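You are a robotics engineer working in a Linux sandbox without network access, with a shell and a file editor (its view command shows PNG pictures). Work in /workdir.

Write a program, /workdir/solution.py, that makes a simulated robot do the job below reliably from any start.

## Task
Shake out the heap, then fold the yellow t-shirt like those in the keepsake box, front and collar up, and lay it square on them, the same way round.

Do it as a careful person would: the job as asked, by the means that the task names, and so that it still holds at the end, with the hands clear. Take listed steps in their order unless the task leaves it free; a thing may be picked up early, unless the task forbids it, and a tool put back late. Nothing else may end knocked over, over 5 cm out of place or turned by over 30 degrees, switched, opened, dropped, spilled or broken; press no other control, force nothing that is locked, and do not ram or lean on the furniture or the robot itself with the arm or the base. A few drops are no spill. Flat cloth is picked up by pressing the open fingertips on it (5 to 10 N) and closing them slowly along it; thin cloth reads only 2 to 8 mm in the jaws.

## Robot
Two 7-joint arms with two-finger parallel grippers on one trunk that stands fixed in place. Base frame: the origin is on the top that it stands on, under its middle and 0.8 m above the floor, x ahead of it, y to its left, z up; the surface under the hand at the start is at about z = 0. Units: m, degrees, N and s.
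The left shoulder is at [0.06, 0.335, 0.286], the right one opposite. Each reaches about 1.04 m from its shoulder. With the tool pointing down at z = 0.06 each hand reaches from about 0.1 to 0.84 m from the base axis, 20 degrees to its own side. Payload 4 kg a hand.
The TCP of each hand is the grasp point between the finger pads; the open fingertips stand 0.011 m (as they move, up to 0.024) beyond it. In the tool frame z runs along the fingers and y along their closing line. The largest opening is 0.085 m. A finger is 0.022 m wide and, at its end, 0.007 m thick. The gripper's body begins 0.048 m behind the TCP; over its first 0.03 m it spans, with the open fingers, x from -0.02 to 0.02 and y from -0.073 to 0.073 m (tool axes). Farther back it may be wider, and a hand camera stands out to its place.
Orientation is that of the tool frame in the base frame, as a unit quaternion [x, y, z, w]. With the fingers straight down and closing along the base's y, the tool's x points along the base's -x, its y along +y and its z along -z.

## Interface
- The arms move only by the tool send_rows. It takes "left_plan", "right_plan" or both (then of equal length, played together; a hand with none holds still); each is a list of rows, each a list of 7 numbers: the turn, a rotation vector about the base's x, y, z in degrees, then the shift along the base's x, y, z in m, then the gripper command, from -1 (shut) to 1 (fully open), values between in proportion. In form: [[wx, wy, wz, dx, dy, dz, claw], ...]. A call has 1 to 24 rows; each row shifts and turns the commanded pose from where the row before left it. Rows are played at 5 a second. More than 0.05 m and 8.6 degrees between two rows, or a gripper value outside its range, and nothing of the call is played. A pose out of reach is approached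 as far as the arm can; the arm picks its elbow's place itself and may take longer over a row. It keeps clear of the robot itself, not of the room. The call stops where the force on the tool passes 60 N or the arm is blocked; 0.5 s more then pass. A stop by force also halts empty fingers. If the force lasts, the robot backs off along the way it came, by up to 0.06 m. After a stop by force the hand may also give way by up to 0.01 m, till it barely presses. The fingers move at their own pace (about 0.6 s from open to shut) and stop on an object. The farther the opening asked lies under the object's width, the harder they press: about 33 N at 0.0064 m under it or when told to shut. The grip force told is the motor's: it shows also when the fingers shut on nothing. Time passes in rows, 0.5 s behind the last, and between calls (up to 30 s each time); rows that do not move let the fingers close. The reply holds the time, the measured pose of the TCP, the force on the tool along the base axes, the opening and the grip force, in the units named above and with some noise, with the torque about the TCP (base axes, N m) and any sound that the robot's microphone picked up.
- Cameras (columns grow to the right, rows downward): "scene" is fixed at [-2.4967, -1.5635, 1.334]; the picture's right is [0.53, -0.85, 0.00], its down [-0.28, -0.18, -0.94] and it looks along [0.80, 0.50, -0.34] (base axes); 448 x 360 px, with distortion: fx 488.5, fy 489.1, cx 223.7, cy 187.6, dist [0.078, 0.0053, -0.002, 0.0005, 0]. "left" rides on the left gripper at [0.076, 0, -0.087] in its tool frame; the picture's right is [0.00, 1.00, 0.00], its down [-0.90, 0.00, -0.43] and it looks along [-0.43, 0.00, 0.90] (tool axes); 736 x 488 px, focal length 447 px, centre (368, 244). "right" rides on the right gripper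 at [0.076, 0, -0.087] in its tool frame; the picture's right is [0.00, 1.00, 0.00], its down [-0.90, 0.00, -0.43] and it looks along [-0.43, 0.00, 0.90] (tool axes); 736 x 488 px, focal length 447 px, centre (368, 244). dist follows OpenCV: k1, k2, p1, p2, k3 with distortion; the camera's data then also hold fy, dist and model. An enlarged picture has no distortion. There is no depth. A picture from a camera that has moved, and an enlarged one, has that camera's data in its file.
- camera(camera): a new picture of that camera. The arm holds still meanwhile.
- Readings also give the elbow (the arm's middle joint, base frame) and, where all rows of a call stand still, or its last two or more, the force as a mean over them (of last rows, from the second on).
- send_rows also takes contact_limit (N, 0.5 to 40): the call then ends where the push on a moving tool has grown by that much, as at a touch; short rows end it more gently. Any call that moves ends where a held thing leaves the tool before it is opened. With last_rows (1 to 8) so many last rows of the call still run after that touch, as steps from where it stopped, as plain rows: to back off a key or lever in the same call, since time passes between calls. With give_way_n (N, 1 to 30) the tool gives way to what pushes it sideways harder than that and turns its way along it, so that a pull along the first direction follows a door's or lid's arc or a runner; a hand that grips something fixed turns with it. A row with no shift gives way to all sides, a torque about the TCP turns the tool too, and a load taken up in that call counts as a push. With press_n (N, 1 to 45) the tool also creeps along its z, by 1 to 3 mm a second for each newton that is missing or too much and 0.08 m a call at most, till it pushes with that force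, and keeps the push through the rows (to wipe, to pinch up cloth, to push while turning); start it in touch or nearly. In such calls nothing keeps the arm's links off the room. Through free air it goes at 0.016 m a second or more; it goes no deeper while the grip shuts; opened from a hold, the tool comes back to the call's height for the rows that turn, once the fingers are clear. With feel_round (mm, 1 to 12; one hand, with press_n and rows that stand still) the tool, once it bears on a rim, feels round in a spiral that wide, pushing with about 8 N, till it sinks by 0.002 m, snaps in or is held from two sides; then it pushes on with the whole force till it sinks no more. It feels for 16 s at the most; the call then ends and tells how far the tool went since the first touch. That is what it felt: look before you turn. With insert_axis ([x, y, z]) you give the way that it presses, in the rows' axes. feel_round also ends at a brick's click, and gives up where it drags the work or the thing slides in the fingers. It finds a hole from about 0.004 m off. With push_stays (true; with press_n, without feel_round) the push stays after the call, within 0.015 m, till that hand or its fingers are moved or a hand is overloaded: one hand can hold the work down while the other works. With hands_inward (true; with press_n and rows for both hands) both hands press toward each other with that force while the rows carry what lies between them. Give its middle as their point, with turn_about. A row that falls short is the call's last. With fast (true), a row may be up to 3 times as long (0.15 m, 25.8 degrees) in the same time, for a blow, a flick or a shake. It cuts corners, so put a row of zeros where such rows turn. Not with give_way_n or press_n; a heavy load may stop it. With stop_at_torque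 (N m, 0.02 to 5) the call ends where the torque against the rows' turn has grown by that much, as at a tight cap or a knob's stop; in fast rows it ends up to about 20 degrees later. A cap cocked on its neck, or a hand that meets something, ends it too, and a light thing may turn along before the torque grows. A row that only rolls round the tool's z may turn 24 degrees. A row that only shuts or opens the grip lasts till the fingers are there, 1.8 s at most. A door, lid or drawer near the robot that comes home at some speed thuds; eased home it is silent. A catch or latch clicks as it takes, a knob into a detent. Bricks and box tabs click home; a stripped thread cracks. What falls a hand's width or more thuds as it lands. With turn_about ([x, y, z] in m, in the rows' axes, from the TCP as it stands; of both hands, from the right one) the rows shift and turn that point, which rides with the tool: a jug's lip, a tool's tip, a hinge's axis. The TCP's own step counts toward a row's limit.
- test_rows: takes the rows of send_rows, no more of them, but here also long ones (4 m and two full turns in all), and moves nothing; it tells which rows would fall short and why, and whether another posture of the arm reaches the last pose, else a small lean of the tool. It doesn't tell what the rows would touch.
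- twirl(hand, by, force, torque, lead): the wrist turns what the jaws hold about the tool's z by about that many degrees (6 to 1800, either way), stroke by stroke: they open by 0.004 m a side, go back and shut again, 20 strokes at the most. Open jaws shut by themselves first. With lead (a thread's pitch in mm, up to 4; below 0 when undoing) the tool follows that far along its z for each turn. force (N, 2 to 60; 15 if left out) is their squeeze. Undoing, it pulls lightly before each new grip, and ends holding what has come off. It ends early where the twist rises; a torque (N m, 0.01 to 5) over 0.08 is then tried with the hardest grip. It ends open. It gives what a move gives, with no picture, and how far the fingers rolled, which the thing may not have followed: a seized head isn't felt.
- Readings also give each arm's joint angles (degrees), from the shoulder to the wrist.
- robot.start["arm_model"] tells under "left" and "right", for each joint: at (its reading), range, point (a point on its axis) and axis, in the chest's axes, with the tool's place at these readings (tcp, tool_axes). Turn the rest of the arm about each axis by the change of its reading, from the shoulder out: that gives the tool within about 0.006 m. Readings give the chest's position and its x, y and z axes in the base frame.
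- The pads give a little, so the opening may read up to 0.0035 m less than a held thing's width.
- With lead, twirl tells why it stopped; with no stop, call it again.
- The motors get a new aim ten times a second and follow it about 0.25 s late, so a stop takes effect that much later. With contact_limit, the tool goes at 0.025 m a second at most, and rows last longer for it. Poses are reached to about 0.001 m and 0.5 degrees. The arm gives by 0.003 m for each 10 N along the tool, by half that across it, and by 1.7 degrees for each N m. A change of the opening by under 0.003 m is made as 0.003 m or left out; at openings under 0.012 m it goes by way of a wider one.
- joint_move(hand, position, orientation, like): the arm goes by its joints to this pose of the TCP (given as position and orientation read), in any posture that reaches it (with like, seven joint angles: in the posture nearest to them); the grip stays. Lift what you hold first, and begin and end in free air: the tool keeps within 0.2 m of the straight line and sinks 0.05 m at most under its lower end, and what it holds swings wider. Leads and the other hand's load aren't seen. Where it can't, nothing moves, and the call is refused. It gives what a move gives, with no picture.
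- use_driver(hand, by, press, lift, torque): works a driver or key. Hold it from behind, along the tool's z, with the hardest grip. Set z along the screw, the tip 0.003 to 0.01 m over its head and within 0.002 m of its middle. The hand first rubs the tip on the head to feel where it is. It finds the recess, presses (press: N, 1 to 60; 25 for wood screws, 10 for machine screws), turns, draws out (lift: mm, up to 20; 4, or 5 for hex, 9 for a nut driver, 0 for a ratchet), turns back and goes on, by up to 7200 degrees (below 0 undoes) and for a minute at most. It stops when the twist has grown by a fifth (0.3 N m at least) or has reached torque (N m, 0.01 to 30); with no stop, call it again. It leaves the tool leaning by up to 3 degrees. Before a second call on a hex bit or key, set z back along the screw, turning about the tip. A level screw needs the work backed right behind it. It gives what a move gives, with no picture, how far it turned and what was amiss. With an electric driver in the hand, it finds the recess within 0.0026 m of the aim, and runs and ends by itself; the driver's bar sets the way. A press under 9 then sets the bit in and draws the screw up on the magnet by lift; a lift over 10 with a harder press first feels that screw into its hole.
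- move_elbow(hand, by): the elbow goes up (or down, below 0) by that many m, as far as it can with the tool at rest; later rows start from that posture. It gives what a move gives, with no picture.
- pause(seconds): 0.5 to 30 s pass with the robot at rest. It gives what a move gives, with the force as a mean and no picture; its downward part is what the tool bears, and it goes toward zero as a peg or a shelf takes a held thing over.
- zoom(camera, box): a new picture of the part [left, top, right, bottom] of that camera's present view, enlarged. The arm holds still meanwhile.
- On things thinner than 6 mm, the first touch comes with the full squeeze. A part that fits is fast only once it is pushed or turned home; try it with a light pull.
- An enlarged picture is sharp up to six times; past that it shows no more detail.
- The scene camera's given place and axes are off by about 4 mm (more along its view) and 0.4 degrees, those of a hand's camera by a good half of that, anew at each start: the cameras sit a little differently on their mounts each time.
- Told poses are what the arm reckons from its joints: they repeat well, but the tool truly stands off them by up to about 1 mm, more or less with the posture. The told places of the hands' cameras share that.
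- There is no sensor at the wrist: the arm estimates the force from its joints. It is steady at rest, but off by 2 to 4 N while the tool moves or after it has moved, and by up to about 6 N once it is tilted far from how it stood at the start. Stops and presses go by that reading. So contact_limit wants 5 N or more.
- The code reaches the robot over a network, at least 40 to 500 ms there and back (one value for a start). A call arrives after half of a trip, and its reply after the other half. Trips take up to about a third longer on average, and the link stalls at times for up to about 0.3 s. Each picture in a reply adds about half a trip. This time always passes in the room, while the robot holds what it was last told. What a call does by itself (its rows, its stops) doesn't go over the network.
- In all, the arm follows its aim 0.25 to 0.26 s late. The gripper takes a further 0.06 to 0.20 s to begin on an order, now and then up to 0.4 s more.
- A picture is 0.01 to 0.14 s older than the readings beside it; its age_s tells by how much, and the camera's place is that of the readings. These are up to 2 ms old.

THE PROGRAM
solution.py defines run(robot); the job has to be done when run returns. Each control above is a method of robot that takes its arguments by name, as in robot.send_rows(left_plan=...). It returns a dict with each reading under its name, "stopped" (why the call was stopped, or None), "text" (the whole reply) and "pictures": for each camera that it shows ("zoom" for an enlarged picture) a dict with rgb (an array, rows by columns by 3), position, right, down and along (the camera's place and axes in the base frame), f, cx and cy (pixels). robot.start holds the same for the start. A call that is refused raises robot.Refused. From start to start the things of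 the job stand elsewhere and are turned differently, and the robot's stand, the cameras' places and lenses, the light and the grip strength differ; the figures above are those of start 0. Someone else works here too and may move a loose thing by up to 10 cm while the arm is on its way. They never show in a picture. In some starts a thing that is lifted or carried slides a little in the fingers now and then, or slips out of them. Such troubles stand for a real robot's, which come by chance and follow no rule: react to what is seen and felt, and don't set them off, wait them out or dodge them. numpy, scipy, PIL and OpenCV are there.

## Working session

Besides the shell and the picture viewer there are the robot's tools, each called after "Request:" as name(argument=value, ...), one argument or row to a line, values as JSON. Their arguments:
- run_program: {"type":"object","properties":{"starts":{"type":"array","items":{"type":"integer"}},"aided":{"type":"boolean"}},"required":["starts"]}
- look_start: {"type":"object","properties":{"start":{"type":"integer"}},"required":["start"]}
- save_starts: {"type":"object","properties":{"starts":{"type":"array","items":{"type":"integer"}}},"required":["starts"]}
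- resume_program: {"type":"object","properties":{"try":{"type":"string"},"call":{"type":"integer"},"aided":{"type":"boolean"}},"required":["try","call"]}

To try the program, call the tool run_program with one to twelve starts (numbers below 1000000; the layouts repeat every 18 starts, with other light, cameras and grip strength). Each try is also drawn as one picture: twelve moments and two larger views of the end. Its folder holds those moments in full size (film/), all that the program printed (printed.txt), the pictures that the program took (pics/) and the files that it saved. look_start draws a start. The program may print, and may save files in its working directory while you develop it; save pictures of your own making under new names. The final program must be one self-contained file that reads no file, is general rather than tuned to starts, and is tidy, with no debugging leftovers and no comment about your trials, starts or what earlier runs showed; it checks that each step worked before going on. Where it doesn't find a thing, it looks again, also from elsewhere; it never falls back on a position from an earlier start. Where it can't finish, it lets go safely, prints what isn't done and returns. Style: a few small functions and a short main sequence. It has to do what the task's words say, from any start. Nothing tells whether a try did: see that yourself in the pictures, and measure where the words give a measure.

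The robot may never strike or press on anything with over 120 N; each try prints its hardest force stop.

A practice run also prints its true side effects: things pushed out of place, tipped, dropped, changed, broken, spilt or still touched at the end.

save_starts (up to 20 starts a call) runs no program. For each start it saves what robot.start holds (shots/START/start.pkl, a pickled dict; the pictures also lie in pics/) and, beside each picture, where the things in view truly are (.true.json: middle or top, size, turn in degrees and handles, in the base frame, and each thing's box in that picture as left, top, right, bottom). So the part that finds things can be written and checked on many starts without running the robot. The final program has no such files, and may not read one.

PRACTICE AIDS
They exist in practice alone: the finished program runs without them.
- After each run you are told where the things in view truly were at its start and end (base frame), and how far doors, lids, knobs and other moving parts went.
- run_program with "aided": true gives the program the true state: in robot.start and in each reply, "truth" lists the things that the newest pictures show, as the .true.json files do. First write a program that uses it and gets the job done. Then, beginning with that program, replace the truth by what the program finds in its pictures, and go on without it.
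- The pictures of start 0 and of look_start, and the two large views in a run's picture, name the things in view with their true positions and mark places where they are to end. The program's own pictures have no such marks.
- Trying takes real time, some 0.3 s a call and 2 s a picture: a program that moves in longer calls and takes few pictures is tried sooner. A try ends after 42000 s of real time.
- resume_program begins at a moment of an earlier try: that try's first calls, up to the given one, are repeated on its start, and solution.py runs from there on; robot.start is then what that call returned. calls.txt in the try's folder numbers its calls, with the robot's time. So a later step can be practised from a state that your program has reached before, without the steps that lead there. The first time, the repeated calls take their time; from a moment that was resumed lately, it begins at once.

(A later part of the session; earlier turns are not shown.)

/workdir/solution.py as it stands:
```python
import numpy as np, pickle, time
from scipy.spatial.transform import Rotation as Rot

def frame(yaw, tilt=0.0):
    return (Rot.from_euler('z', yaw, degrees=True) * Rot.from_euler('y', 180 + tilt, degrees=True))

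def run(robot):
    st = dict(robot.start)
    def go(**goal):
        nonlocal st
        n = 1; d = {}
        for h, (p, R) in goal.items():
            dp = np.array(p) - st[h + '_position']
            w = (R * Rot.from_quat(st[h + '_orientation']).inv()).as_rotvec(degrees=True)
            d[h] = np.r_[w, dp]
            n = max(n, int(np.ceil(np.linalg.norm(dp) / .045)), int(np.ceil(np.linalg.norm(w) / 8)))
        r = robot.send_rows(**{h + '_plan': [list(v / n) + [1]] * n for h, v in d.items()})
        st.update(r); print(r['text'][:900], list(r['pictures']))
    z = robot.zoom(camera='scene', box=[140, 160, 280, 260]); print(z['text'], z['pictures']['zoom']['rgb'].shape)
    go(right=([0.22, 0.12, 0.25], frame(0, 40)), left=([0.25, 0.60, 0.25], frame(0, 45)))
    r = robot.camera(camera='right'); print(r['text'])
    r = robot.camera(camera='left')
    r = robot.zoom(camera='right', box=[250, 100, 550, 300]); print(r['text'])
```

View /workdir/my/a.png

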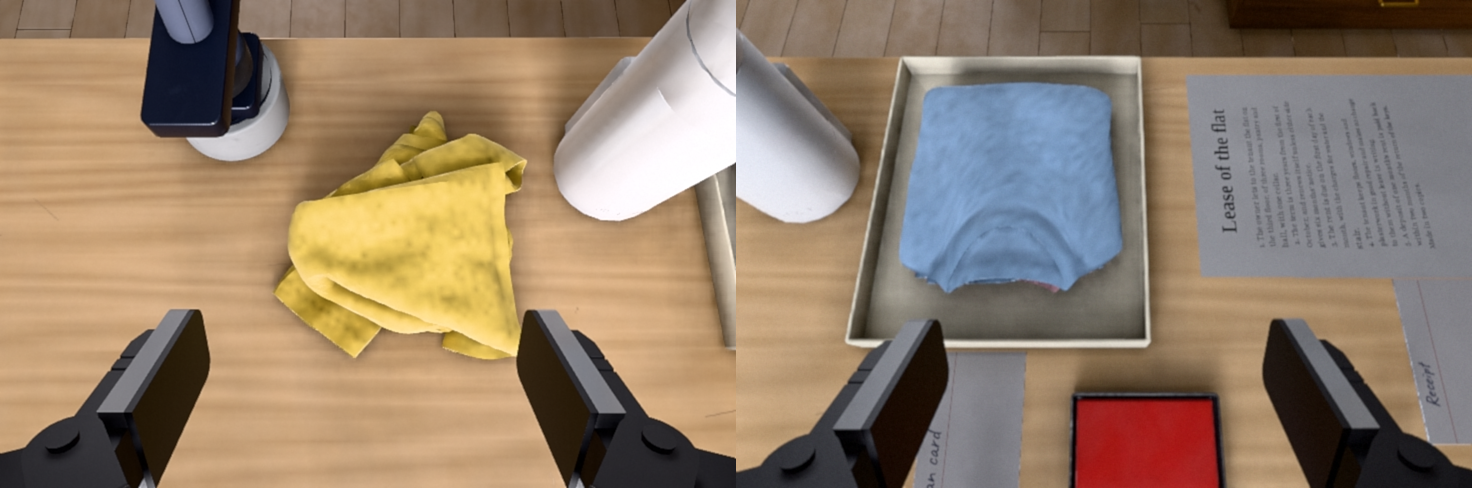

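```bash
cd /workdir; python3 - <<'E'
import json
for s in range(18):
    seen={}
    for c in ['scene','left','right']:
        for t in json.load(open(f'shots/{s}/pics/000_{c}.true.json'))['things']:
            if 'key' not in t['name'] and 'yellow' not in t['name']: seen[t['name']]=t['centre'][:2]
    print(s,{k:v for k,v in seen.items() if any(w in k for w in ['stamp','box','blue','tape lid','ink'])})
E
cat > lib.py <<'E'
import numpy as np, pickle, time, cv2
from scipy.spatial.transform import Rotation as Rot

def frame(yaw, tilt=0.0, roll=0.0):
    """yaw 0, tilt 0: fingers down, closing along y, camera at -x. tilt>0: fingers point toward the camera side (-x)"""
    return Rot.from_euler('z', yaw, degrees=True) * Rot.from_euler('x', roll, degrees=True) * Rot.from_euler('y', 180 + tilt, degrees=True)

class Bot:
    def __init__(s, robot):
        s.r = robot; s.st = dict(robot.start); s.n = 0
        s.claw = {h: (1.0 if s.st[h + '_finger_gap'] > 0.08 else -1.0 if s.st[h + '_finger_gap'] < 0.02 else s.st[h + '_finger_gap'] / .0425 - 1) for h in ('left', 'right')}
    def pos(s, h): return np.array(s.st[h + '_position'])
    def rot(s, h): return Rot.from_quat(s.st[h + '_orientation'])
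    def up(s, r):
        s.st.update(r)
        if r.get('stopped'): print('STOPPED', r['stopped'])
        return r
    def show(s, tag=''):
        print(tag, 't', s.st['t'], *[f"{h[0]}:{s.st[h+'_position']} F{s.st[h+'_contact_force']} gap{s.st[h+'_finger_gap']} q{np.round(s.st[h+'_joint angles']).astype(int).tolist()}" for h in ('left', 'right')])
    def truth(s):
        for t in s.st.get('truth', {}).get('things', []) if isinstance(s.st.get('truth'), dict) else s.st.get('truth', []):
            if 'yellow' in t['name']:
                print('TRUTH', {k: v for k, v in t.items() if k not in ('name', 'box')}); return t
    def rows(s, plans, **kw):
        n = len(next(iter(plans.values())))
        for i in range(0, n, 24):
            r = s.up(s.r.send_rows(**{h + '_plan': [list(map(float, x)) for x in p[i:i + 24]] for h, p in plans.items()}, **kw))
            if r.get('stopped'): break
        return r
    def path(s, ways, step=.045, turn=8, **kw):
        """ways: hand -> list of (p, R or None)"""
        cur = {h: (s.pos(h), s.rot(h)) for h in ways}; plans = {h: [] for h in ways}
        for k in range(len(next(iter(ways.values())))):
            d = {}; n = 1
            for h in ways:
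                p, R = ways[h][k]; R = cur[h][1] if R is None else R
                dp = np.array(p) - cur[h][0]; w = (R * cur[h][1].inv()).as_rotvec(degrees=True)
                d[h] = np.r_[w, dp]; cur[h] = (np.array(p), R)
                n = max(n, int(np.ceil(np.linalg.norm(dp) / step)), int(np.ceil(np.linalg.norm(w) / turn)))
            for h in ways: plans[h] += [list(d[h] / n) + [s.claw[h]]] * n
        return s.rows(plans, **kw)
    def go(s, step=.045, **goal):
        return s.path({h: [g] for h, g in goal.items()}, step=step)
    def grip(s, n=1, **gap):
        plans = {}
        for h, g in gap.items():
            c = g / .0425 - 1
            plans[h] = [[0] * 6 + [v] for v in np.linspace(s.claw[h], c, n + 1)[1:]]; s.claw[h] = c
        return s.rows(plans)
    def pinch(s, hands, force=7, n=8):
        s.rows({h: [[0] * 6 + [s.claw[h]]] * 6 for h in hands}, press_n=force); s.show('pressed')
        s.rows({h: [[0] * 6 + [v] for v in list(np.linspace(s.claw[h], -1, n + 1)[1:]) + [-1, -1]] for h in hands}, press_n=force)
        for h in hands: s.claw[h] = -1
        s.show('pinched')
    def pic(s, cam):
        r = s.r.camera(camera=cam); s.st.update({k: v for k, v in r.items() if k == 'truth'}); return r['pictures'][cam]
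E
cat > mk.sh <<'E'
#!/bin/bash
cat lib.py "$1" > solution.py
E
chmod +x mk.sh
cat > e1.py <<'E'

def run(robot):
    b = Bot(robot); t = b.truth()
    h1 = np.array(t['own_corners'][0])
    b.claw['right'] = 0.0
    p = np.r_[h1[:2] + [-0.008, 0.012], 0.10]
    b.go(right=(p, frame(90)), left=([0.5, 0.5, 0.2], frame(0)))
    b.show(); b.pic('right')
    b.go(right=(np.r_[p[:2], 0.03], None))
    b.pinch(['right'])
    b.pic('right')
    b.go(right=(np.r_[p[:2], 0.12], None), step=0.02); b.show(); b.pic('scene'); b.truth()
    b.go(right=([0.3, 0.05, 0.55], None), step=0.03); b.show(); b.pic('scene'); b.truth()
E
./mk.sh e1.py
```

```text
0 {'rubber stamp': [0.42, 0.51], 'tape lid': [0.605, 0.634]}
1 {}
2 {}
3 {}
4 {'rubber stamp': [0.42, 0.51], 'tape lid': [0.605, 0.634], 'ink pad': [0.32, 0.63]}
5 {'rubber stamp': [0.42, 0.51], 'ink pad': [0.32, 0.63]}
6 {'rubber stamp': [0.42, 0.51], 'ink pad': [0.32, 0.63]}
7 {}
8 {'rubber stamp': [0.42, 0.51]}
9 {'tape lid': [0.555, 0.634]}
10 {'tape lid': [0.555, 0.684]}
11 {}
12 {'rubber stamp': [0.42, 0.51], 'ink pad': [0.32, 0.63]}
13 {'rubber stamp': [0.42, 0.51], 'tape lid': [0.605, 0.634]}
14 {}
15 {'folded blue t-shirt': [0.021, -0.526], 'folded pink t-shirt': [0.025, -0.519]}
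16 {'rubber stamp': [0.42, 0.51]}
17 {'rubber stamp': [0.42, 0.51]}
```

Request:
run_program(
  starts=[8],
  aided=true,
)

```text
start 8: the program ran to its end; ended at 22 s after 10 calls; force stops 0; side effects: small tee is still touched; picture: runs/004_start8/film.png
truly, at the start (base frame, m): small yellow t-shirt middle [0.123, 0.156, 0.023], its own corners (two of the hem, then the upper outer ends) [[0.211, 0.179, 0.002], [0.138, 0.235, 0.015], [0.063, 0.241, 0.011], [0.163, 0.056, 0.001]], the middle of its top edge [0.014, 0.184, 0.015], 24% lying open; label printer print key middle [0.484, 0.597, 0.029], slid to -0.0 (shut 0.0, open 0.003); label printer z key middle [0.484, 0.65, 0.029], slid to -0.0 (shut 0.0, open 0.003); label printer y key middle [0.484, 0.673, 0.029], slid to -0.0 (shut 0.0, open 0.003); label printer r key middle [0.511, 0.628, 0.029], slid to -0.0 (shut 0.0, open 0.003); label printer q key middle [0.511, 0.65, 0.029], slid to -0.0 (shut 0.0, open 0.003); label printer x key middle [0.484, 0.695, 0.029], slid to -0.0 (shut 0.0, open 0.003); label printer p key middle [0.511, 0.673, 0.029], slid to -0.0 (shut 0.0, open 0.003); label printer i key middle [0.538, 0.628, 0.029], slid to -0.0 (shut 0.0, open 0.003); label printer o key middle [0.511, 0.695, 0.029], slid to -0.0 (shut 0.0, open 0.003); label printer w key middle [0.484, 0.718, 0.029], slid to -0.0 (shut 0.0, open 0.003); label printer delete key middle [0.538, 0.597, 0.029], slid to -0.0 (shut 0.0, open 0.003); rubber stamp middle [0.42, 0.51, 0.039], turned 90.0 degrees; label printer h key middle [0.538, 0.65, 0.029], slid to -0.0 (shut 0.0, open 0.003); label printer g key middle [0.538, 0.673, 0.029], slid to -0.0 (shut 0.0, open 0.003); label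 printer n key middle [0.511, 0.718, 0.029], slid to -0.0 (shut 0.0, open 0.003)
truly, at the end (base frame, m): small yellow t-shirt middle [0.275, 0.067, 0.241], its own corners (two of the hem, then the upper outer ends) [[0.287, 0.082, 0.414], [0.3, 0.117, 0.24], [0.222, 0.059, 0.069], [0.36, 0.099, 0.146]], the middle of its top edge [0.288, 0.057, 0.105], 12% lying open; rubber stamp middle [0.42, 0.51, 0.039], turned 90.0 degrees; label printer print key middle [0.484, 0.597, 0.029], slid to -0.0 (shut 0.0, open 0.003); label printer delete key middle [0.538, 0.597, 0.029], slid to -0.0 (shut 0.0, open 0.003); label printer r key middle [0.511, 0.628, 0.029], slid to -0.0 (shut 0.0, open 0.003); label printer i key middle [0.538, 0.628, 0.029], slid to -0.0 (shut 0.0, open 0.003); hole punch lever middle [0.688, 0.42, 0.114], turned to -0.0 degrees (shut 0.0, open 48.0); tape lid middle [0.605, 0.634, 0.053], turned to -0.0 degrees (shut 0.0, open 105.0); label printer q key middle [0.511, 0.65, 0.029], slid to -0.0 (shut 0.0, open 0.003); label printer z key middle [0.484, 0.65, 0.029], slid to -0.0 (shut 0.0, open 0.003); label printer h key middle [0.538, 0.65, 0.029], slid to -0.0 (shut 0.0, open 0.003); label printer p key middle [0.511, 0.673, 0.029], slid to -0.0 (shut 0.0, open 0.003); label printer y key middle [0.484, 0.673, 0.029], slid to -0.0 (shut 0.0, open 0.003); label printer g key middle [0.538, 0.673, 0.029], slid to -0.0 (shut 0.0, open 0.003); hole punch middle [0.648, 0.42, 0.034], turned -90.0 degrees; label printer o key middle [0.511, 0.695, 0.029], slid to -0.0 (shut 0.0, open 0.003)
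truly, parts that move: label printer print key slides from 0 (shut) to 3 (open) mm: -0 at the start, -0 to -0 on the way, -0 at the end; label printer z key slides from 0 (shut) to 3 (open) mm: -0 at the start, -0 to -0 on the way, -0 at the end; label printer y key slides from 0 (shut) to 3 (open) mm: -0 at the start, -0 to -0 on the way, -0 at the end; label printer r key slides from 0 (shut) to 3 (open) mm: -0 at the start, -0 to -0 on the way, -0 at the end; label printer q key slides from 0 (shut) to 3 (open) mm: -0 at the start, -0 to -0 on the way, -0 at the end; label printer x key slides from 0 (shut) to 3 (open) mm: -0 at the start, -0 to -0 on the way, -0 at the end; label printer p key slides from 0 (shut) to 3 (open) mm: -0 at the start, -0 to -0 on the way, -0 at the end; label printer i key slides from 0 (shut) to 3 (open) mm: -0 at the start, -0 to -0 on the way, -0 at the end
TRUTH {'centre': [0.123, 0.156, 0.023], 'corners': [[0.009, 0.177, 0.013], [0.169, 0.044, 0.005], [0.22, 0.223, 0.004], [0.063, 0.252, 0.023]], 'top_z': 0.06, 'own_corners': [[0.211, 0.179, 0.002], [0.138, 0.235, 0.015], [0.063, 0.241, 0.011], [0.163, 0.056, 0.001]], 'lies_open': 0.24, 'neck': [0.014, 0.184, 0.015]}
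 t 3.2 l:[0.4987, 0.4997, 0.1998] F[-0.8, -0.6, -0.1] gap0.0851 q[-13, 28, 12, 91, -6, 62, -153] r:[0.2034, 0.1909, 0.1001] F[1.0, 1.0, -0.5] gap0.0423 q[54, 49, -38, 82, 33, 60, 171]
pressed t 6.7 l:[0.4987, 0.5, 0.2002] F[-0.8, -0.6, 0.0] gap0.0851 q[-13, 28, 12, 91, -6, 62, -153] r:[0.2031, 0.1913, 0.0292] F[1.7, 0.6, 6.9] gap0.0428 q[53, 56, -39, 85, 40, 53, 166]
pinched t 15.6 l:[0.4987, 0.5, 0.2002] F[-0.9, -0.6, 0.0] gap0.0851 q[-13, 28, 12, 91, -6, 62, -153] r:[0.2016, 0.192, 0.0314] F[-0.4, 1.6, 6.4] gap0.0048 q[54, 56, -39, 85, 40, 53, 165]
 t 17.7 l:[0.4987, 0.5, 0.2001] F[-1.0, -0.6, 0.0] gap0.0851 q[-13, 28, 12, 91, -6, 62, -153] r:[0.2045, 0.1899, 0.1161] F[1.5, 1.1, -0.6] gap0.0044 q[51, 49, -44, 81, 36, 63, 169]
TRUTH {'centre': [0.143, 0.157, 0.029], 'corners': [[0.022, 0.174, 0.015], [0.184, 0.044, 0.004], [0.233, 0.236, 0.097], [0.072, 0.252, 0.027]], 'top_z': 0.112, 'own_corners': [[0.216, 0.186, 0.088], [0.18, 0.231, 0.005], [0.073, 0.242, 0.014], [0.178, 0.057, 0.001]], 'lies_open': 0.24, 'neck': [0.025, 0.182, 0.019]}
 t 21.4 l:[0.4987, 0.5, 0.2002] F[-0.9, -0.5, 0.0] gap0.0851 q[-13, 28, 12, 91, -6, 62, -153] r:[0.2755, 0.0848, 0.4422] F[0.7, 0.9, -1.3] gap0.0044 q[32, 42, -91, 52, 50, 118, 175]
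TRUTH {'centre': [0.275, 0.067, 0.242], 'corners': [[0.205, 0.025, 0.09], [0.31, 0.014, 0.107], [0.365, 0.108, 0.153], [0.273, 0.134, 0.422]], 'top_z': 0.438, 'own_corners': [[0.287, 0.082, 0.414], [0.301, 0.117, 0.24], [0.222, 0.062, 0.07], [0.355, 0.102, 0.145]], 'lies_open': 0.12, 'neck': [0.288, 0.057, 0.105]}
```

```bash
cd /workdir; ls runs/004_start8/pics; cat > mont.py <<'E'
import sys,cv2,numpy as np,glob
# usage: mont.py out cols width files...
out,cols,w=sys.argv[1],int(sys.argv[2]),int(sys.argv[3])
fs=[f for a in sys.argv[4:] for f in sorted(glob.glob(a))]
ims=[]
for f in fs:
    i=cv2.imread(f); h=int(w*488/736) if any(cv2.imread(g).shape[1]==736 for g in fs[:8]) else int(w*i.shape[0]/i.shape[1])
    k=min(w/i.shape[1],h/i.shape[0]); j=cv2.resize(i,None,fx=k,fy=k,interpolation=cv2.INTER_AREA if k<1 else cv2.INTER_CUBIC)
    c=np.zeros((h,w,3),np.uint8); c[:j.shape[0],:j.shape[1]]=j[:h,:w]
    cv2.putText(c,f.split('/')[-1][:-4],(3,14),0,0.45,(0,0,255),1); ims.append(c)
H=max(i.shape[0] for i in ims); ims=[np.pad(i,((0,H-i.shape[0]),(0,0),(0,0))) for i in ims]
while len(ims)%cols: ims.append(ims[0]*0)
cv2.imwrite(out,np.vstack([np.hstack(ims[r:r+cols]) for r in range(0,len(ims),cols)]))
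E
python3 mont.py my/a.png 2 600 'runs/004_start8/pics/00[1-9]*.png' 'runs/004_start8/pics/01*.png'
```

```text
000_left.json
000_left.png
000_right.json
000_right.png
000_scene.json
000_scene.png
002_right.json
002_right.png
008_right.json
008_right.png
010_scene.json
010_scene.png
012_scene.json
012_scene.png
```

View /workdir/my/a.png

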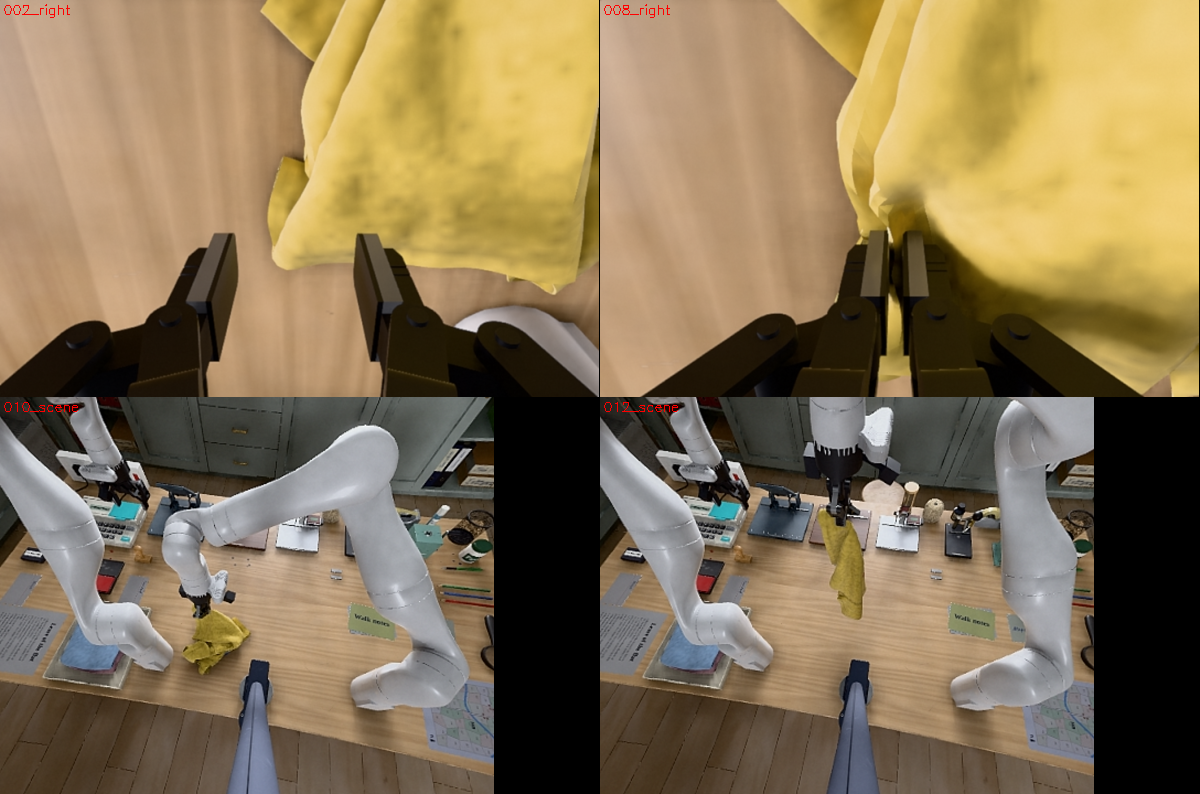

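```bash
cd /workdir; which gcc g++ cc clang rustc; python3 -c "import numba" ; pip list 2>/dev/null | head -30
cat > kin.py <<'E'
import numpy as np, pickle
from scipy.spatial.transform import Rotation as Rot
from scipy.optimize import least_squares
S=pickle.load(open('/workdir/shots/0/start.pkl','rb'))
def fk(model,q,chest=np.array([0,0,0.2857])):
    R=np.eye(3); t=np.zeros(3); pts=[]
    for p,a,d in zip(model['point'],model['axis'],np.radians(np.array(q)-model['at'])):
        p=np.array(p); a=np.array(a)/np.linalg.norm(a); pts.append(R@p+t)
        Rj=Rot.from_rotvec(a*d).as_matrix(); t=t+R@(p-Rj@p); R=R@Rj
    return R@np.array(model['tcp'])+t+chest, R@np.array(model['tool_axes']).T, np.array(pts)+chest
if __name__=='__main__':
    np.set_printoptions(precision=4,suppress=True)
    for h in ('left','right'):
        m=S['arm_model'][h]; p,R,P=fk(m,[0]*7); print(h,p,R,P,sep='\n')
        for q in ([30,30,0,90,0,60,0],[0,30,20,90,0,60,0],[0,30,0,90,20,60,0],[0,30,0,90,0,60,30],[0,-30,175,90,0,60,0]):
            p,R,P=fk(m,q); print(q,p,R[:,0],R[:,2],P[3])
E
python3 kin.py
```

```text
left
[0.0604 0.3287 1.3304]
[[-1.      0.      0.0002]
 [-0.     -1.     -0.    ]
 [ 0.0002 -0.      1.    ]]
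[[0.06   0.33   0.1574]
 [0.06   0.3354 0.2857]
 [0.06   0.3417 0.4961]
 [0.0601 0.3353 0.7065]
 [0.0601 0.329  0.9149]
 [0.0602 0.3288 1.0209]
 [0.0603 0.3287 1.1883]]
[30, 30, 0, 90, 0, 60, 0] [0.4772 0.0876 0.1833] [ 0.866  -0.5    -0.0002] [-0.0002  0.0001 -1.    ] [0.2449 0.2294 0.6501]
[0, 30, 20, 90, 0, 60, 0] [0.5219 0.4899 0.1953] [0.9548 0.2962 0.0259] [-0.0263  0.171  -0.9849] [0.2724 0.3357 0.6491]
[0, 30, 0, 90, 20, 60, 0] [0.5505 0.4204 0.1973] [ 0.9849 -0.171  -0.0263] [ 0.0259  0.2962 -0.9548] [0.2705 0.3353 0.6501]
[0, 30, 0, 90, 0, 60, 30] [0.5425 0.3287 0.1833] [ 0.866  -0.5    -0.0002] [-0.0002  0.     -1.    ] [0.2705 0.3353 0.6501]
[0, -30, 175, 90, 0, 60, 0] [-0.42    0.3956  0.1848] [-0.9971  0.0755  0.0016] [ 0.0017  0.0435 -0.9991] [-0.15    0.3481  0.6503]
right
[ 0.0601 -0.3286  1.3304]
[[-1.  0.  0.]
 [-0. -1.  0.]
 [ 0.  0.  1.]]
[[ 0.06   -0.33    0.1574]
 [ 0.06   -0.3354  0.2857]
 [ 0.06   -0.3418  0.4961]
 [ 0.06   -0.3354  0.7065]
 [ 0.06   -0.329   0.915 ]
 [ 0.06   -0.3288  1.0209]
 [ 0.06   -0.3286  1.1884]]
[30, 30, 0, 90, 0, 60, 0] [ 0.4772 -0.0875  0.1834] [ 0.866  0.5   -0.   ] [-0. -0. -1.] [ 0.2449 -0.2294  0.6501]
[0, 30, 20, 90, 0, 60, 0] [ 0.5219 -0.4898  0.1953] [ 0.9548 -0.2961  0.0261] [-0.0262 -0.1711 -0.9849] [ 0.2723 -0.3357  0.6491]
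[0, 30, 0, 90, 20, 60, 0] [ 0.5505 -0.4203  0.1973] [ 0.9849  0.1711 -0.0262] [ 0.0261 -0.2962 -0.9548] [ 0.2704 -0.3353  0.6501]
[0, 30, 0, 90, 0, 60, 30] [ 0.5425 -0.3286  0.1834] [ 0.866   0.5    -0.0001] [-0. -0. -1.] [ 0.2704 -0.3353  0.6501]
[0, -30, 175, 90, 0, 60, 0] [-0.4201 -0.3957  0.1849] [-0.9971 -0.0756  0.0018] [ 0.0015 -0.0435 -0.9991] [-0.1499 -0.3482  0.6504]which: no gcc in (/usr/local/sbin:/usr/local/bin:/usr/sbin:/usr/bin:/sbin:/bin)
which: no g++ in (/usr/local/sbin:/usr/local/bin:/usr/sbin:/usr/bin:/sbin:/bin)
which: no cc in (/usr/local/sbin:/usr/local/bin:/usr/sbin:/usr/bin:/sbin:/bin)
which: no clang in (/usr/local/sbin:/usr/local/bin:/usr/sbin:/usr/bin:/sbin:/bin)
which: no rustc in (/usr/local/sbin:/usr/local/bin:/usr/sbin:/usr/bin:/sbin:/bin)
Traceback (most recent call last):
  File "<string>", line 1, in <module>
    import numba
ModuleNotFoundError: No module named 'numba'
```

```bash
cd /workdir; python3 - <<'E'
s=open('lib.py').read()
s=s.replace("class Bot:","""_f = open('log.txt', 'w'); _t0 = time.time()
def print(*a):
    _f.write('[%4.0f] ' % (time.time() - _t0) + ' '.join(map(str, a)) + '\\n'); _f.flush()

def aim(z, y):
    z = np.array(z, float); z /= np.linalg.norm(z); y = np.array(y, float); y -= z * (y @ z); y /= np.linalg.norm(y)
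    return Rot.from_matrix(np.c_[np.cross(y, z), y, z])

def look_pose(eye, target, down):
    a = np.array(target, float) - eye; a /= np.linalg.norm(a); d = np.array(down, float); d -= a * (d @ a); d /= np.linalg.norm(d)
    C = np.c_[np.cross(d, a), d, a]; T = np.c_[[0, 1, 0], [-.9027, 0, -.4303], [-.4303, 0, .9027]]
    R = Rot.from_matrix(C @ T.T)
    return np.array(eye) - R.apply([0.076, 0, -0.087]), R

class Bot:""")
s=s.replace("print('TRUTH', {k: v for k, v in t.items() if k not in ('name', 'box')})","print('TRUTH', {k: v for k, v in t.items() if k not in ('name', 'box', 'corners')})")
s=s.replace("""        s.rows({h: [[0] * 6 + [s.claw[h]]] * 6 for h in hands}, press_n=force); s.show('pressed')
        s.rows({h: [[0] * 6 + [v] for v in list(np.linspace(s.claw[h], -1, n + 1)[1:]) + [-1, -1]] for h in hands}, press_n=force)""",
"""        s.rows({h: [[0] * 6 + [s.claw[h]]] * 3 for h in hands}, press_n=force); s.show('pressed')
        s.rows({h: [[0] * 6 + [v] for v in list(np.linspace(s.claw[h], -1, n + 1)[1:])] for h in hands}, press_n=force)""").replace("force=7, n=8","force=7, n=3")
s+='''    def jm(s, h, q):
        m = s.r.start['arm_model'][h]
        R = np.eye(3); t = np.zeros(3)
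        for p, a, d in zip(m['point'], m['axis'], np.radians(np.array(q) - m['at'])):
            p = np.array(p); Rj = Rot.from_rotvec(np.array(a) / np.linalg.norm(a) * d).as_matrix(); t = t + R @ (p - Rj @ p); R = R @ Rj
        p = R @ m['tcp'] + t + [0, 0, .2857]; o = Rot.from_matrix(R @ np.array(m['tool_axes']).T).as_quat()
        try:
            s.up(s.r.joint_move(hand=h, position=p.tolist(), orientation=o.tolist(), like=list(map(float, q)))); s.show('jm %s' % q); return True
        except s.r.Refused as e:
            print('REFUSED', h, q, e); return False
'''
open('lib.py','w').write(s)
E
cat > e2.py <<'E'

def cloth(b, variant):
    t = b.truth()
    c = np.array(t['own_corners']); h1, s2 = c[0], c[3]
    b.claw['right'] = b.claw['left'] = -0.1
    b.jm('right', [45, 30, 0, 80, 0, 70, 0]); b.jm('left', [30, 20, 0, 100, 0, 60, 0])
    u = (np.array(t['centre']) - s2)[:2]; u /= np.linalg.norm(u)
    pr = np.r_[s2[:2] + 0.015 * u, 0.10]; pl = np.r_[h1[:2] + [-0.004, 0.008], 0.10]
    Rl = aim([-.2, .25, -1], [0, -1, 0]); Rr = aim([0, .15, -1], [0, -1, 0])
    b.go(right=(pr, Rr), left=(pl, Rl)); b.show()
    b.go(right=(np.r_[pr[:2] - [0, .003], .03], None), left=(np.r_[pl[:2] + [.004, -.005], .03], None)); b.show()
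    b.pinch(['right', 'left'])
    Rl = aim([0, -.5, -1], [0, -1, 0]); Rr = aim([0, .5, -1], [0, -1, 0])
    b.path(dict(left=[([.25, .17, .15], None), ([.36, .11, .38], Rl)], right=[([.22, .02, .15], None), ([.36, -.11, .38], Rr)]), step=.035); b.show(); b.pic('scene'); b.truth()
    b.rows(dict(left=[[0, 0, 0, 0, .01, 0, -1]] * 10, right=[[0, 0, 0, 0, -.01, 0, -1]] * 10), contact_limit=5); b.show(); b.pic('scene'); b.truth()
    yl, yr = b.pos('left')[1] - .008, b.pos('right')[1] + .008
    b.go(left=([.36, yl, .38], None), right=([.36, yr, .38], None))
    sh = [[0, 0, 0, 0, 0, .06, -1], [0] * 6 + [-1], [0, 0, 0, 0, 0, -.06, -1], [0] * 6 + [-1]] * 2
    b.rows(dict(left=sh, right=sh), fast=True); b.show(); b.pic('scene'); b.truth()
    way = [(.46, .33), (.40, .22), (.16, .04)]
    b.path(dict(left=[([x, yl, z], None) for x, z in way], right=[([x, yr, z], None) for x, z in way]), step=.035); b.show()
    b.grip(left=.04, right=.04)
    b.go(right=look_pose([.3, -.1, .5], [.3, 0, 0], [-1, 0, 0]), left=([.3, .4, .25], None)); b.show()
    b.grip(right=.085); b.pic('right'); b.pic('scene'); b.truth()

def behind(b, variant):
    for h in ('left', 'right'):
        b.jm(h, [0, 0, 0, 40, 0, 40, 0])
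        if variant == 0:
            for q in ([60, 0, 0, 30, 0, 40, 0], [120, 0, 0, 30, 0, 40, 0], [160, 0, 0, 40, 0, 60, 0], [160, 15, 0, 90, 0, 75, 0]): b.jm(h, q)
        else:
            for q in ([0, 0, -60, 30, 0, 40, 0], [0, 0, -120, 30, 0, 40, 0], [0, 0, -160, 40, 0, 60, 0], [0, -15, -160, 90, 0, 75, 0]): b.jm(h, q)
    b.pic('scene')
    for x, y, z in [(-.3, .12, .15), (-.12, .12, .1), (-.38, .12, .1), (-.25, .12, .4)]:
        b.go(left=([x, y, z], frame(0)), right=([x, -y, z], frame(0))); b.show((x, y, z))
    b.go(left=([-.25, .3, .2], frame(0)))
    for p, R in [([-.25, .0, .1], frame(0)), ([-.15, -.2, .1], frame(0)), ([-.1, -.2, .1], aim([.3, 0, -1], [0, 1, 0])), ([-.25, -.4, .2], None), ([-.08, -.526, .12], aim([1, 0, -1], [0, 1, 0])), ([.05, -.526, .25], aim([1, 0, -.5], [0, 1, 0]))]:
        b.go(right=(p, R)); b.show(p)
    b.go(right=([-.25, -.4, .3], frame(0)))
    for p, R in [([-.25, .0, .1], frame(0)), ([-.25, -.1, .1], frame(0)), ([-.1, -.1, .1], aim([.3, 0, -1], [0, 1, 0]))]:
        b.go(left=(p, R)); b.show(p)
    b.pic('scene')

def run(robot):
    b = Bot(robot); x, y, _ = b.pos('left')
    if y > 0.3: cloth(b, 0)
    else: behind(b, int(x > 0.4))
E
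./mk.sh e2.py
```

```text
(no output)
```

Request:
run_program(
  starts=[13,15,14],
  aided=true,
)

```text
start 13: the program ran to its end; ended at 32 s after 19 calls; force stops 0; side effects: none; picture: runs/005_start13/film.png
truly, at the start (base frame, m): small yellow t-shirt middle [0.124, 0.188, 0.023], its own corners (two of the hem, then the upper outer ends) [[0.198, 0.241, 0.002], [0.11, 0.268, 0.015], [0.038, 0.247, 0.011], [0.196, 0.109, 0.001]], the middle of its top edge [0.012, 0.177, 0.015], 24% lying open; label printer print key middle [0.484, 0.597, 0.029], slid to -0.0 (shut 0.0, open 0.003); rubber stamp middle [0.42, 0.51, 0.039], turned 90.0 degrees; label printer r key middle [0.511, 0.628, 0.029], slid to -0.0 (shut 0.0, open 0.003); label printer z key middle [0.484, 0.65, 0.029], slid to -0.0 (shut 0.0, open 0.003); label printer delete key middle [0.538, 0.597, 0.029], slid to -0.0 (shut 0.0, open 0.003); label printer q key middle [0.511, 0.65, 0.029], slid to -0.0 (shut 0.0, open 0.003); label printer i key middle [0.538, 0.628, 0.029], slid to -0.0 (shut 0.0, open 0.003); label printer y key middle [0.484, 0.673, 0.029], slid to -0.0 (shut 0.0, open 0.003); label printer h key middle [0.538, 0.65, 0.029], slid to -0.0 (shut 0.0, open 0.003); label printer p key middle [0.511, 0.673, 0.029], slid to -0.0 (shut 0.0, open 0.003); label printer x key middle [0.484, 0.695, 0.029], slid to -0.0 (shut 0.0, open 0.003); tape lid middle [0.605, 0.634, 0.053], turned to -0.0 degrees (shut 0.0, open 105.0); label printer g key middle [0.538, 0.673, 0.029], slid to -0.0 (shut 0.0, open 0.003); label printer o key middle [0.511, 0.695, 0.029], slid to -0.0 (shut 0.0, open 0.003); label printer w key middle [0.484, 0.718, 0.029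], slid to -0.0 (shut 0.0, open 0.003)
truly, at the end (base frame, m): small yellow t-shirt middle [0.124, 0.188, 0.023], its own corners (two of the hem, then the upper outer ends) [[0.198, 0.241, 0.002], [0.11, 0.268, 0.015], [0.038, 0.247, 0.011], [0.196, 0.109, 0.001]], the middle of its top edge [0.012, 0.177, 0.015], 24% lying open; loan card middle [0.28, 0.5, 0.001], turned -180.0 degrees; rubber stamp middle [0.42, 0.51, 0.039], turned 90.0 degrees; folded blue t-shirt middle [0.079, 0.526, 0.034], turned -89.0 degrees; ink pad middle [0.32, 0.63, 0.008], turned -90.0 degrees; folded pink t-shirt middle [0.075, 0.519, 0.014], turned -91.0 degrees; label printer print key middle [0.484, 0.597, 0.029], slid to -0.0 (shut 0.0, open 0.003); keepsake box middle [0.078, 0.52, 0.012], turned -90.0 degrees; label printer delete key middle [0.538, 0.597, 0.029], slid to -0.0 (shut 0.0, open 0.003); label printer r key middle [0.511, 0.628, 0.029], slid to -0.0 (shut 0.0, open 0.003); label printer z key middle [0.484, 0.65, 0.029], slid to -0.0 (shut 0.0, open 0.003); label printer q key middle [0.511, 0.65, 0.029], slid to -0.0 (shut 0.0, open 0.003); label printer y key middle [0.484, 0.673, 0.029], slid to -0.0 (shut 0.0, open 0.003); label printer i key middle [0.538, 0.628, 0.029], slid to -0.0 (shut 0.0, open 0.003); label printer p key middle [0.511, 0.673, 0.029], slid to -0.0 (shut 0.0, open 0.003); label printer h key middle [0.538, 0.65, 0.029], slid to -0.0 (shut 0.0, open 0.003)
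truly, parts that move: label printer print key slides from 0 (shut) to 3 (open) mm: -0 at the start, -0 to -0 on the way, -0 at the end; label printer r key slides from 0 (shut) to 3 (open) mm: -0 at the start, -0 to -0 on the way, -0 at the end; label printer z key slides from 0 (shut) to 3 (open) mm: -0 at the start, -0 to -0 on the way, -0 at the end; label printer delete key slides from 0 (shut) to 3 (open) mm: -0 at the start, -0 to -0 on the way, -0 at the end; label printer q key slides from 0 (shut) to 3 (open) mm: -0 at the start, -0 to -0 on the way, -0 at the end; label printer i key slides from 0 (shut) to 3 (open) mm: -0 at the start, -0 to -0 on the way, -0 at the end; label printer y key slides from 0 (shut) to 3 (open) mm: -0 at the start, -0 to -0 on the way, -0 at the end; label printer h key slides from 0 (shut) to 3 (open) mm: -0 at the start, -0 to -0 on the way, -0 at the end

start 15: the program ran to its end; ended at 74 s after 27 calls; force stops 0; side effects: none; picture: runs/005_start15/film.png
truly, at the start (base frame, m): small yellow t-shirt middle [0.042, -0.176, 0.023], its own corners (two of the hem, then the upper outer ends) [[-0.04, -0.215, 0.002], [0.041, -0.256, 0.015], [0.116, -0.249, 0.011], [-0.016, -0.085, 0.001]], the middle of its top edge [0.154, -0.184, 0.015], 24% lying open; folded blue t-shirt middle [0.021, -0.526, 0.034], turned 91.0 degrees; folded pink t-shirt middle [0.025, -0.519, 0.014], turned 89.0 degrees
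truly, at the end (base frame, m): small yellow t-shirt middle [0.042, -0.176, 0.023], its own corners (two of the hem, then the upper outer ends) [[-0.04, -0.215, 0.002], [0.041, -0.256, 0.015], [0.116, -0.249, 0.011], [-0.016, -0.085, 0.001]], the middle of its top edge [0.154, -0.184, 0.015], 24% lying open; rubber stamp middle [-0.32, -0.51, 0.039], turned -90.0 degrees; loan card middle [-0.18, -0.5, 0.001], turned 0.0 degrees; ink pad middle [-0.22, -0.63, 0.008], turned 90.0 degrees; label printer delete key middle [-0.438, -0.597, 0.029], slid to -0.0 (shut 0.0, open 0.003); hole punch lever middle [-0.588, -0.42, 0.114], turned to -0.0 degrees (shut 0.0, open 48.0); label printer r key middle [-0.411, -0.628, 0.029], slid to -0.0 (shut 0.0, open 0.003); folded blue t-shirt middle [0.021, -0.526, 0.034], turned 91.0 degrees; label printer i key middle [-0.438, -0.628, 0.029], slid to -0.0 (shut 0.0, open 0.003); label printer q key middle [-0.411, -0.65, 0.029], slid to -0.0 (shut 0.0, open 0.003); label printer h key middle [-0.438, -0.65, 0.029], slid to -0.0 (shut 0.0, open 0.003); folded pink t-shirt middle [0.025, -0.519, 0.014], turned 89.0 degrees; hole punch middle [-0.548, -0.42, 0.034], turned 90.0 degrees; label printer p key middle [-0.411, -0.673, 0.029], slid to -0.0 (shut 0.0, open 0.003); keepsake box middle [0.022, -0.52, 0.012], turned 90.0 degrees; tape lid middle [-0.505, -0.634, 0.053], turned to -0.0 degrees (shut 0.0, open 105.0)
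truly, parts that move: embossing press lever turns from 0 (shut) to 48 (open) degrees: -0 at the start, -0 to -0 on the way, -0 at the end; hole punch lever turns from 0 (shut) to 48 (open) degrees: -0 at the start, -0 to -0 on the way, -0 at the end; label printer print key slides from 0 (shut) to 3 (open) mm: -0 at the start, -0 to -0 on the way, -0 at the end; label printer delete key slides from 0 (shut) to 3 (open) mm: -0 at the start, -0 to -0 on the way, -0 at the end; label printer r key slides from 0 (shut) to 3 (open) mm: -0 at the start, -0 to -0 on the way, -0 at the end; label printer z key slides from 0 (shut) to 3 (open) mm: -0 at the start, -0 to -0 on the way, -0 at the end; label printer i key slides from 0 (shut) to 3 (open) mm: -0 at the start, -0 to -0 on the way, -0 at the end; label printer q key slides from 0 (shut) to 3 (open) mm: -0 at the start, -0 to -0 on the way, -0 at the end

start 14: the program ran to its end; ended at 87 s after 27 calls; force stops 0; side effects: none; picture: runs/005_start14/film.png
truly, at the start (base frame, m): small yellow t-shirt middle [0.054, -0.177, 0.023], its own corners (two of the hem, then the upper outer ends) [[-0.032, -0.209, 0.002], [0.046, -0.257, 0.015], [0.121, -0.257, 0.011], [0.006, -0.081, 0.001]], the middle of its top edge [0.165, -0.196, 0.015], 24% lying open
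truly, at the end (base frame, m): small yellow t-shirt middle [0.054, -0.177, 0.023], its own corners (two of the hem, then the upper outer ends) [[-0.032, -0.209, 0.002], [0.046, -0.257, 0.015], [0.121, -0.257, 0.011], [0.006, -0.081, 0.001]], the middle of its top edge [0.165, -0.196, 0.015], 24% lying open; rubber stamp middle [-0.32, -0.56, 0.039], turned -90.0 degrees; loan card middle [-0.18, -0.55, 0.001], turned 0.0 degrees; label printer print key middle [-0.384, -0.647, 0.029], slid to -0.0 (shut 0.0, open 0.003); hole punch lever middle [-0.588, -0.47, 0.114], turned to -0.0 degrees (shut 0.0, open 48.0); staple strip middle [-0.36, 0.19, 0.003], turned -90.0 degrees; ink pad middle [-0.22, -0.68, 0.008], turned 90.0 degrees; label printer delete key middle [-0.438, -0.647, 0.029], slid to -0.0 (shut 0.0, open 0.003); folded blue t-shirt middle [0.021, -0.576, 0.034], turned 91.0 degrees; embossing press lever middle [-0.576, -0.21, 0.118], turned to -0.0 degrees (shut 0.0, open 48.0); label printer r key middle [-0.411, -0.678, 0.029], slid to -0.0 (shut 0.0, open 0.003); staple strip middle [-0.39, 0.19, 0.003], turned -90.0 degrees; hole punch middle [-0.548, -0.47, 0.034], turned 90.0 degrees; label printer z key middle [-0.384, -0.7, 0.029], slid to -0.0 (shut 0.0, open 0.003); folded pink t-shirt middle [0.025, -0.569, 0.014], turned 89.0 degrees; booklet middle [-0.2, 0.31, 0.003], turned 83.0 degrees
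truly, parts that move: eyelet press lever turns from 0 (shut) to 48 (open) degrees: -0 at the start, -0 to -0 on the way, -0 at the end; booklet stapler lever turns from 0 (shut) to 48 (open) degrees: -0 at the start, -0 to -0 on the way, -0 at the end; embossing press lever turns from 0 (shut) to 48 (open) degrees: -0 at the start, -0 to -0 on the way, -0 at the end; hole punch lever turns from 0 (shut) to 48 (open) degrees: -0 at the start, -0 to -0 on the way, -0 at the end; label printer print key slides from 0 (shut) to 3 (open) mm: -0 at the start, -0 to -0 on the way, -0 at the end; label printer delete key slides from 0 (shut) to 3 (open) mm: -0 at the start, -0 to -0 on the way, -0 at the end; label printer r key slides from 0 (shut) to 3 (open) mm: -0 at the start, -0 to -0 on the way, -0 at the end; label printer z key slides from 0 (shut) to 3 (open) mm: -0 at the start, -0 to -0 on the way, -0 at the end
```

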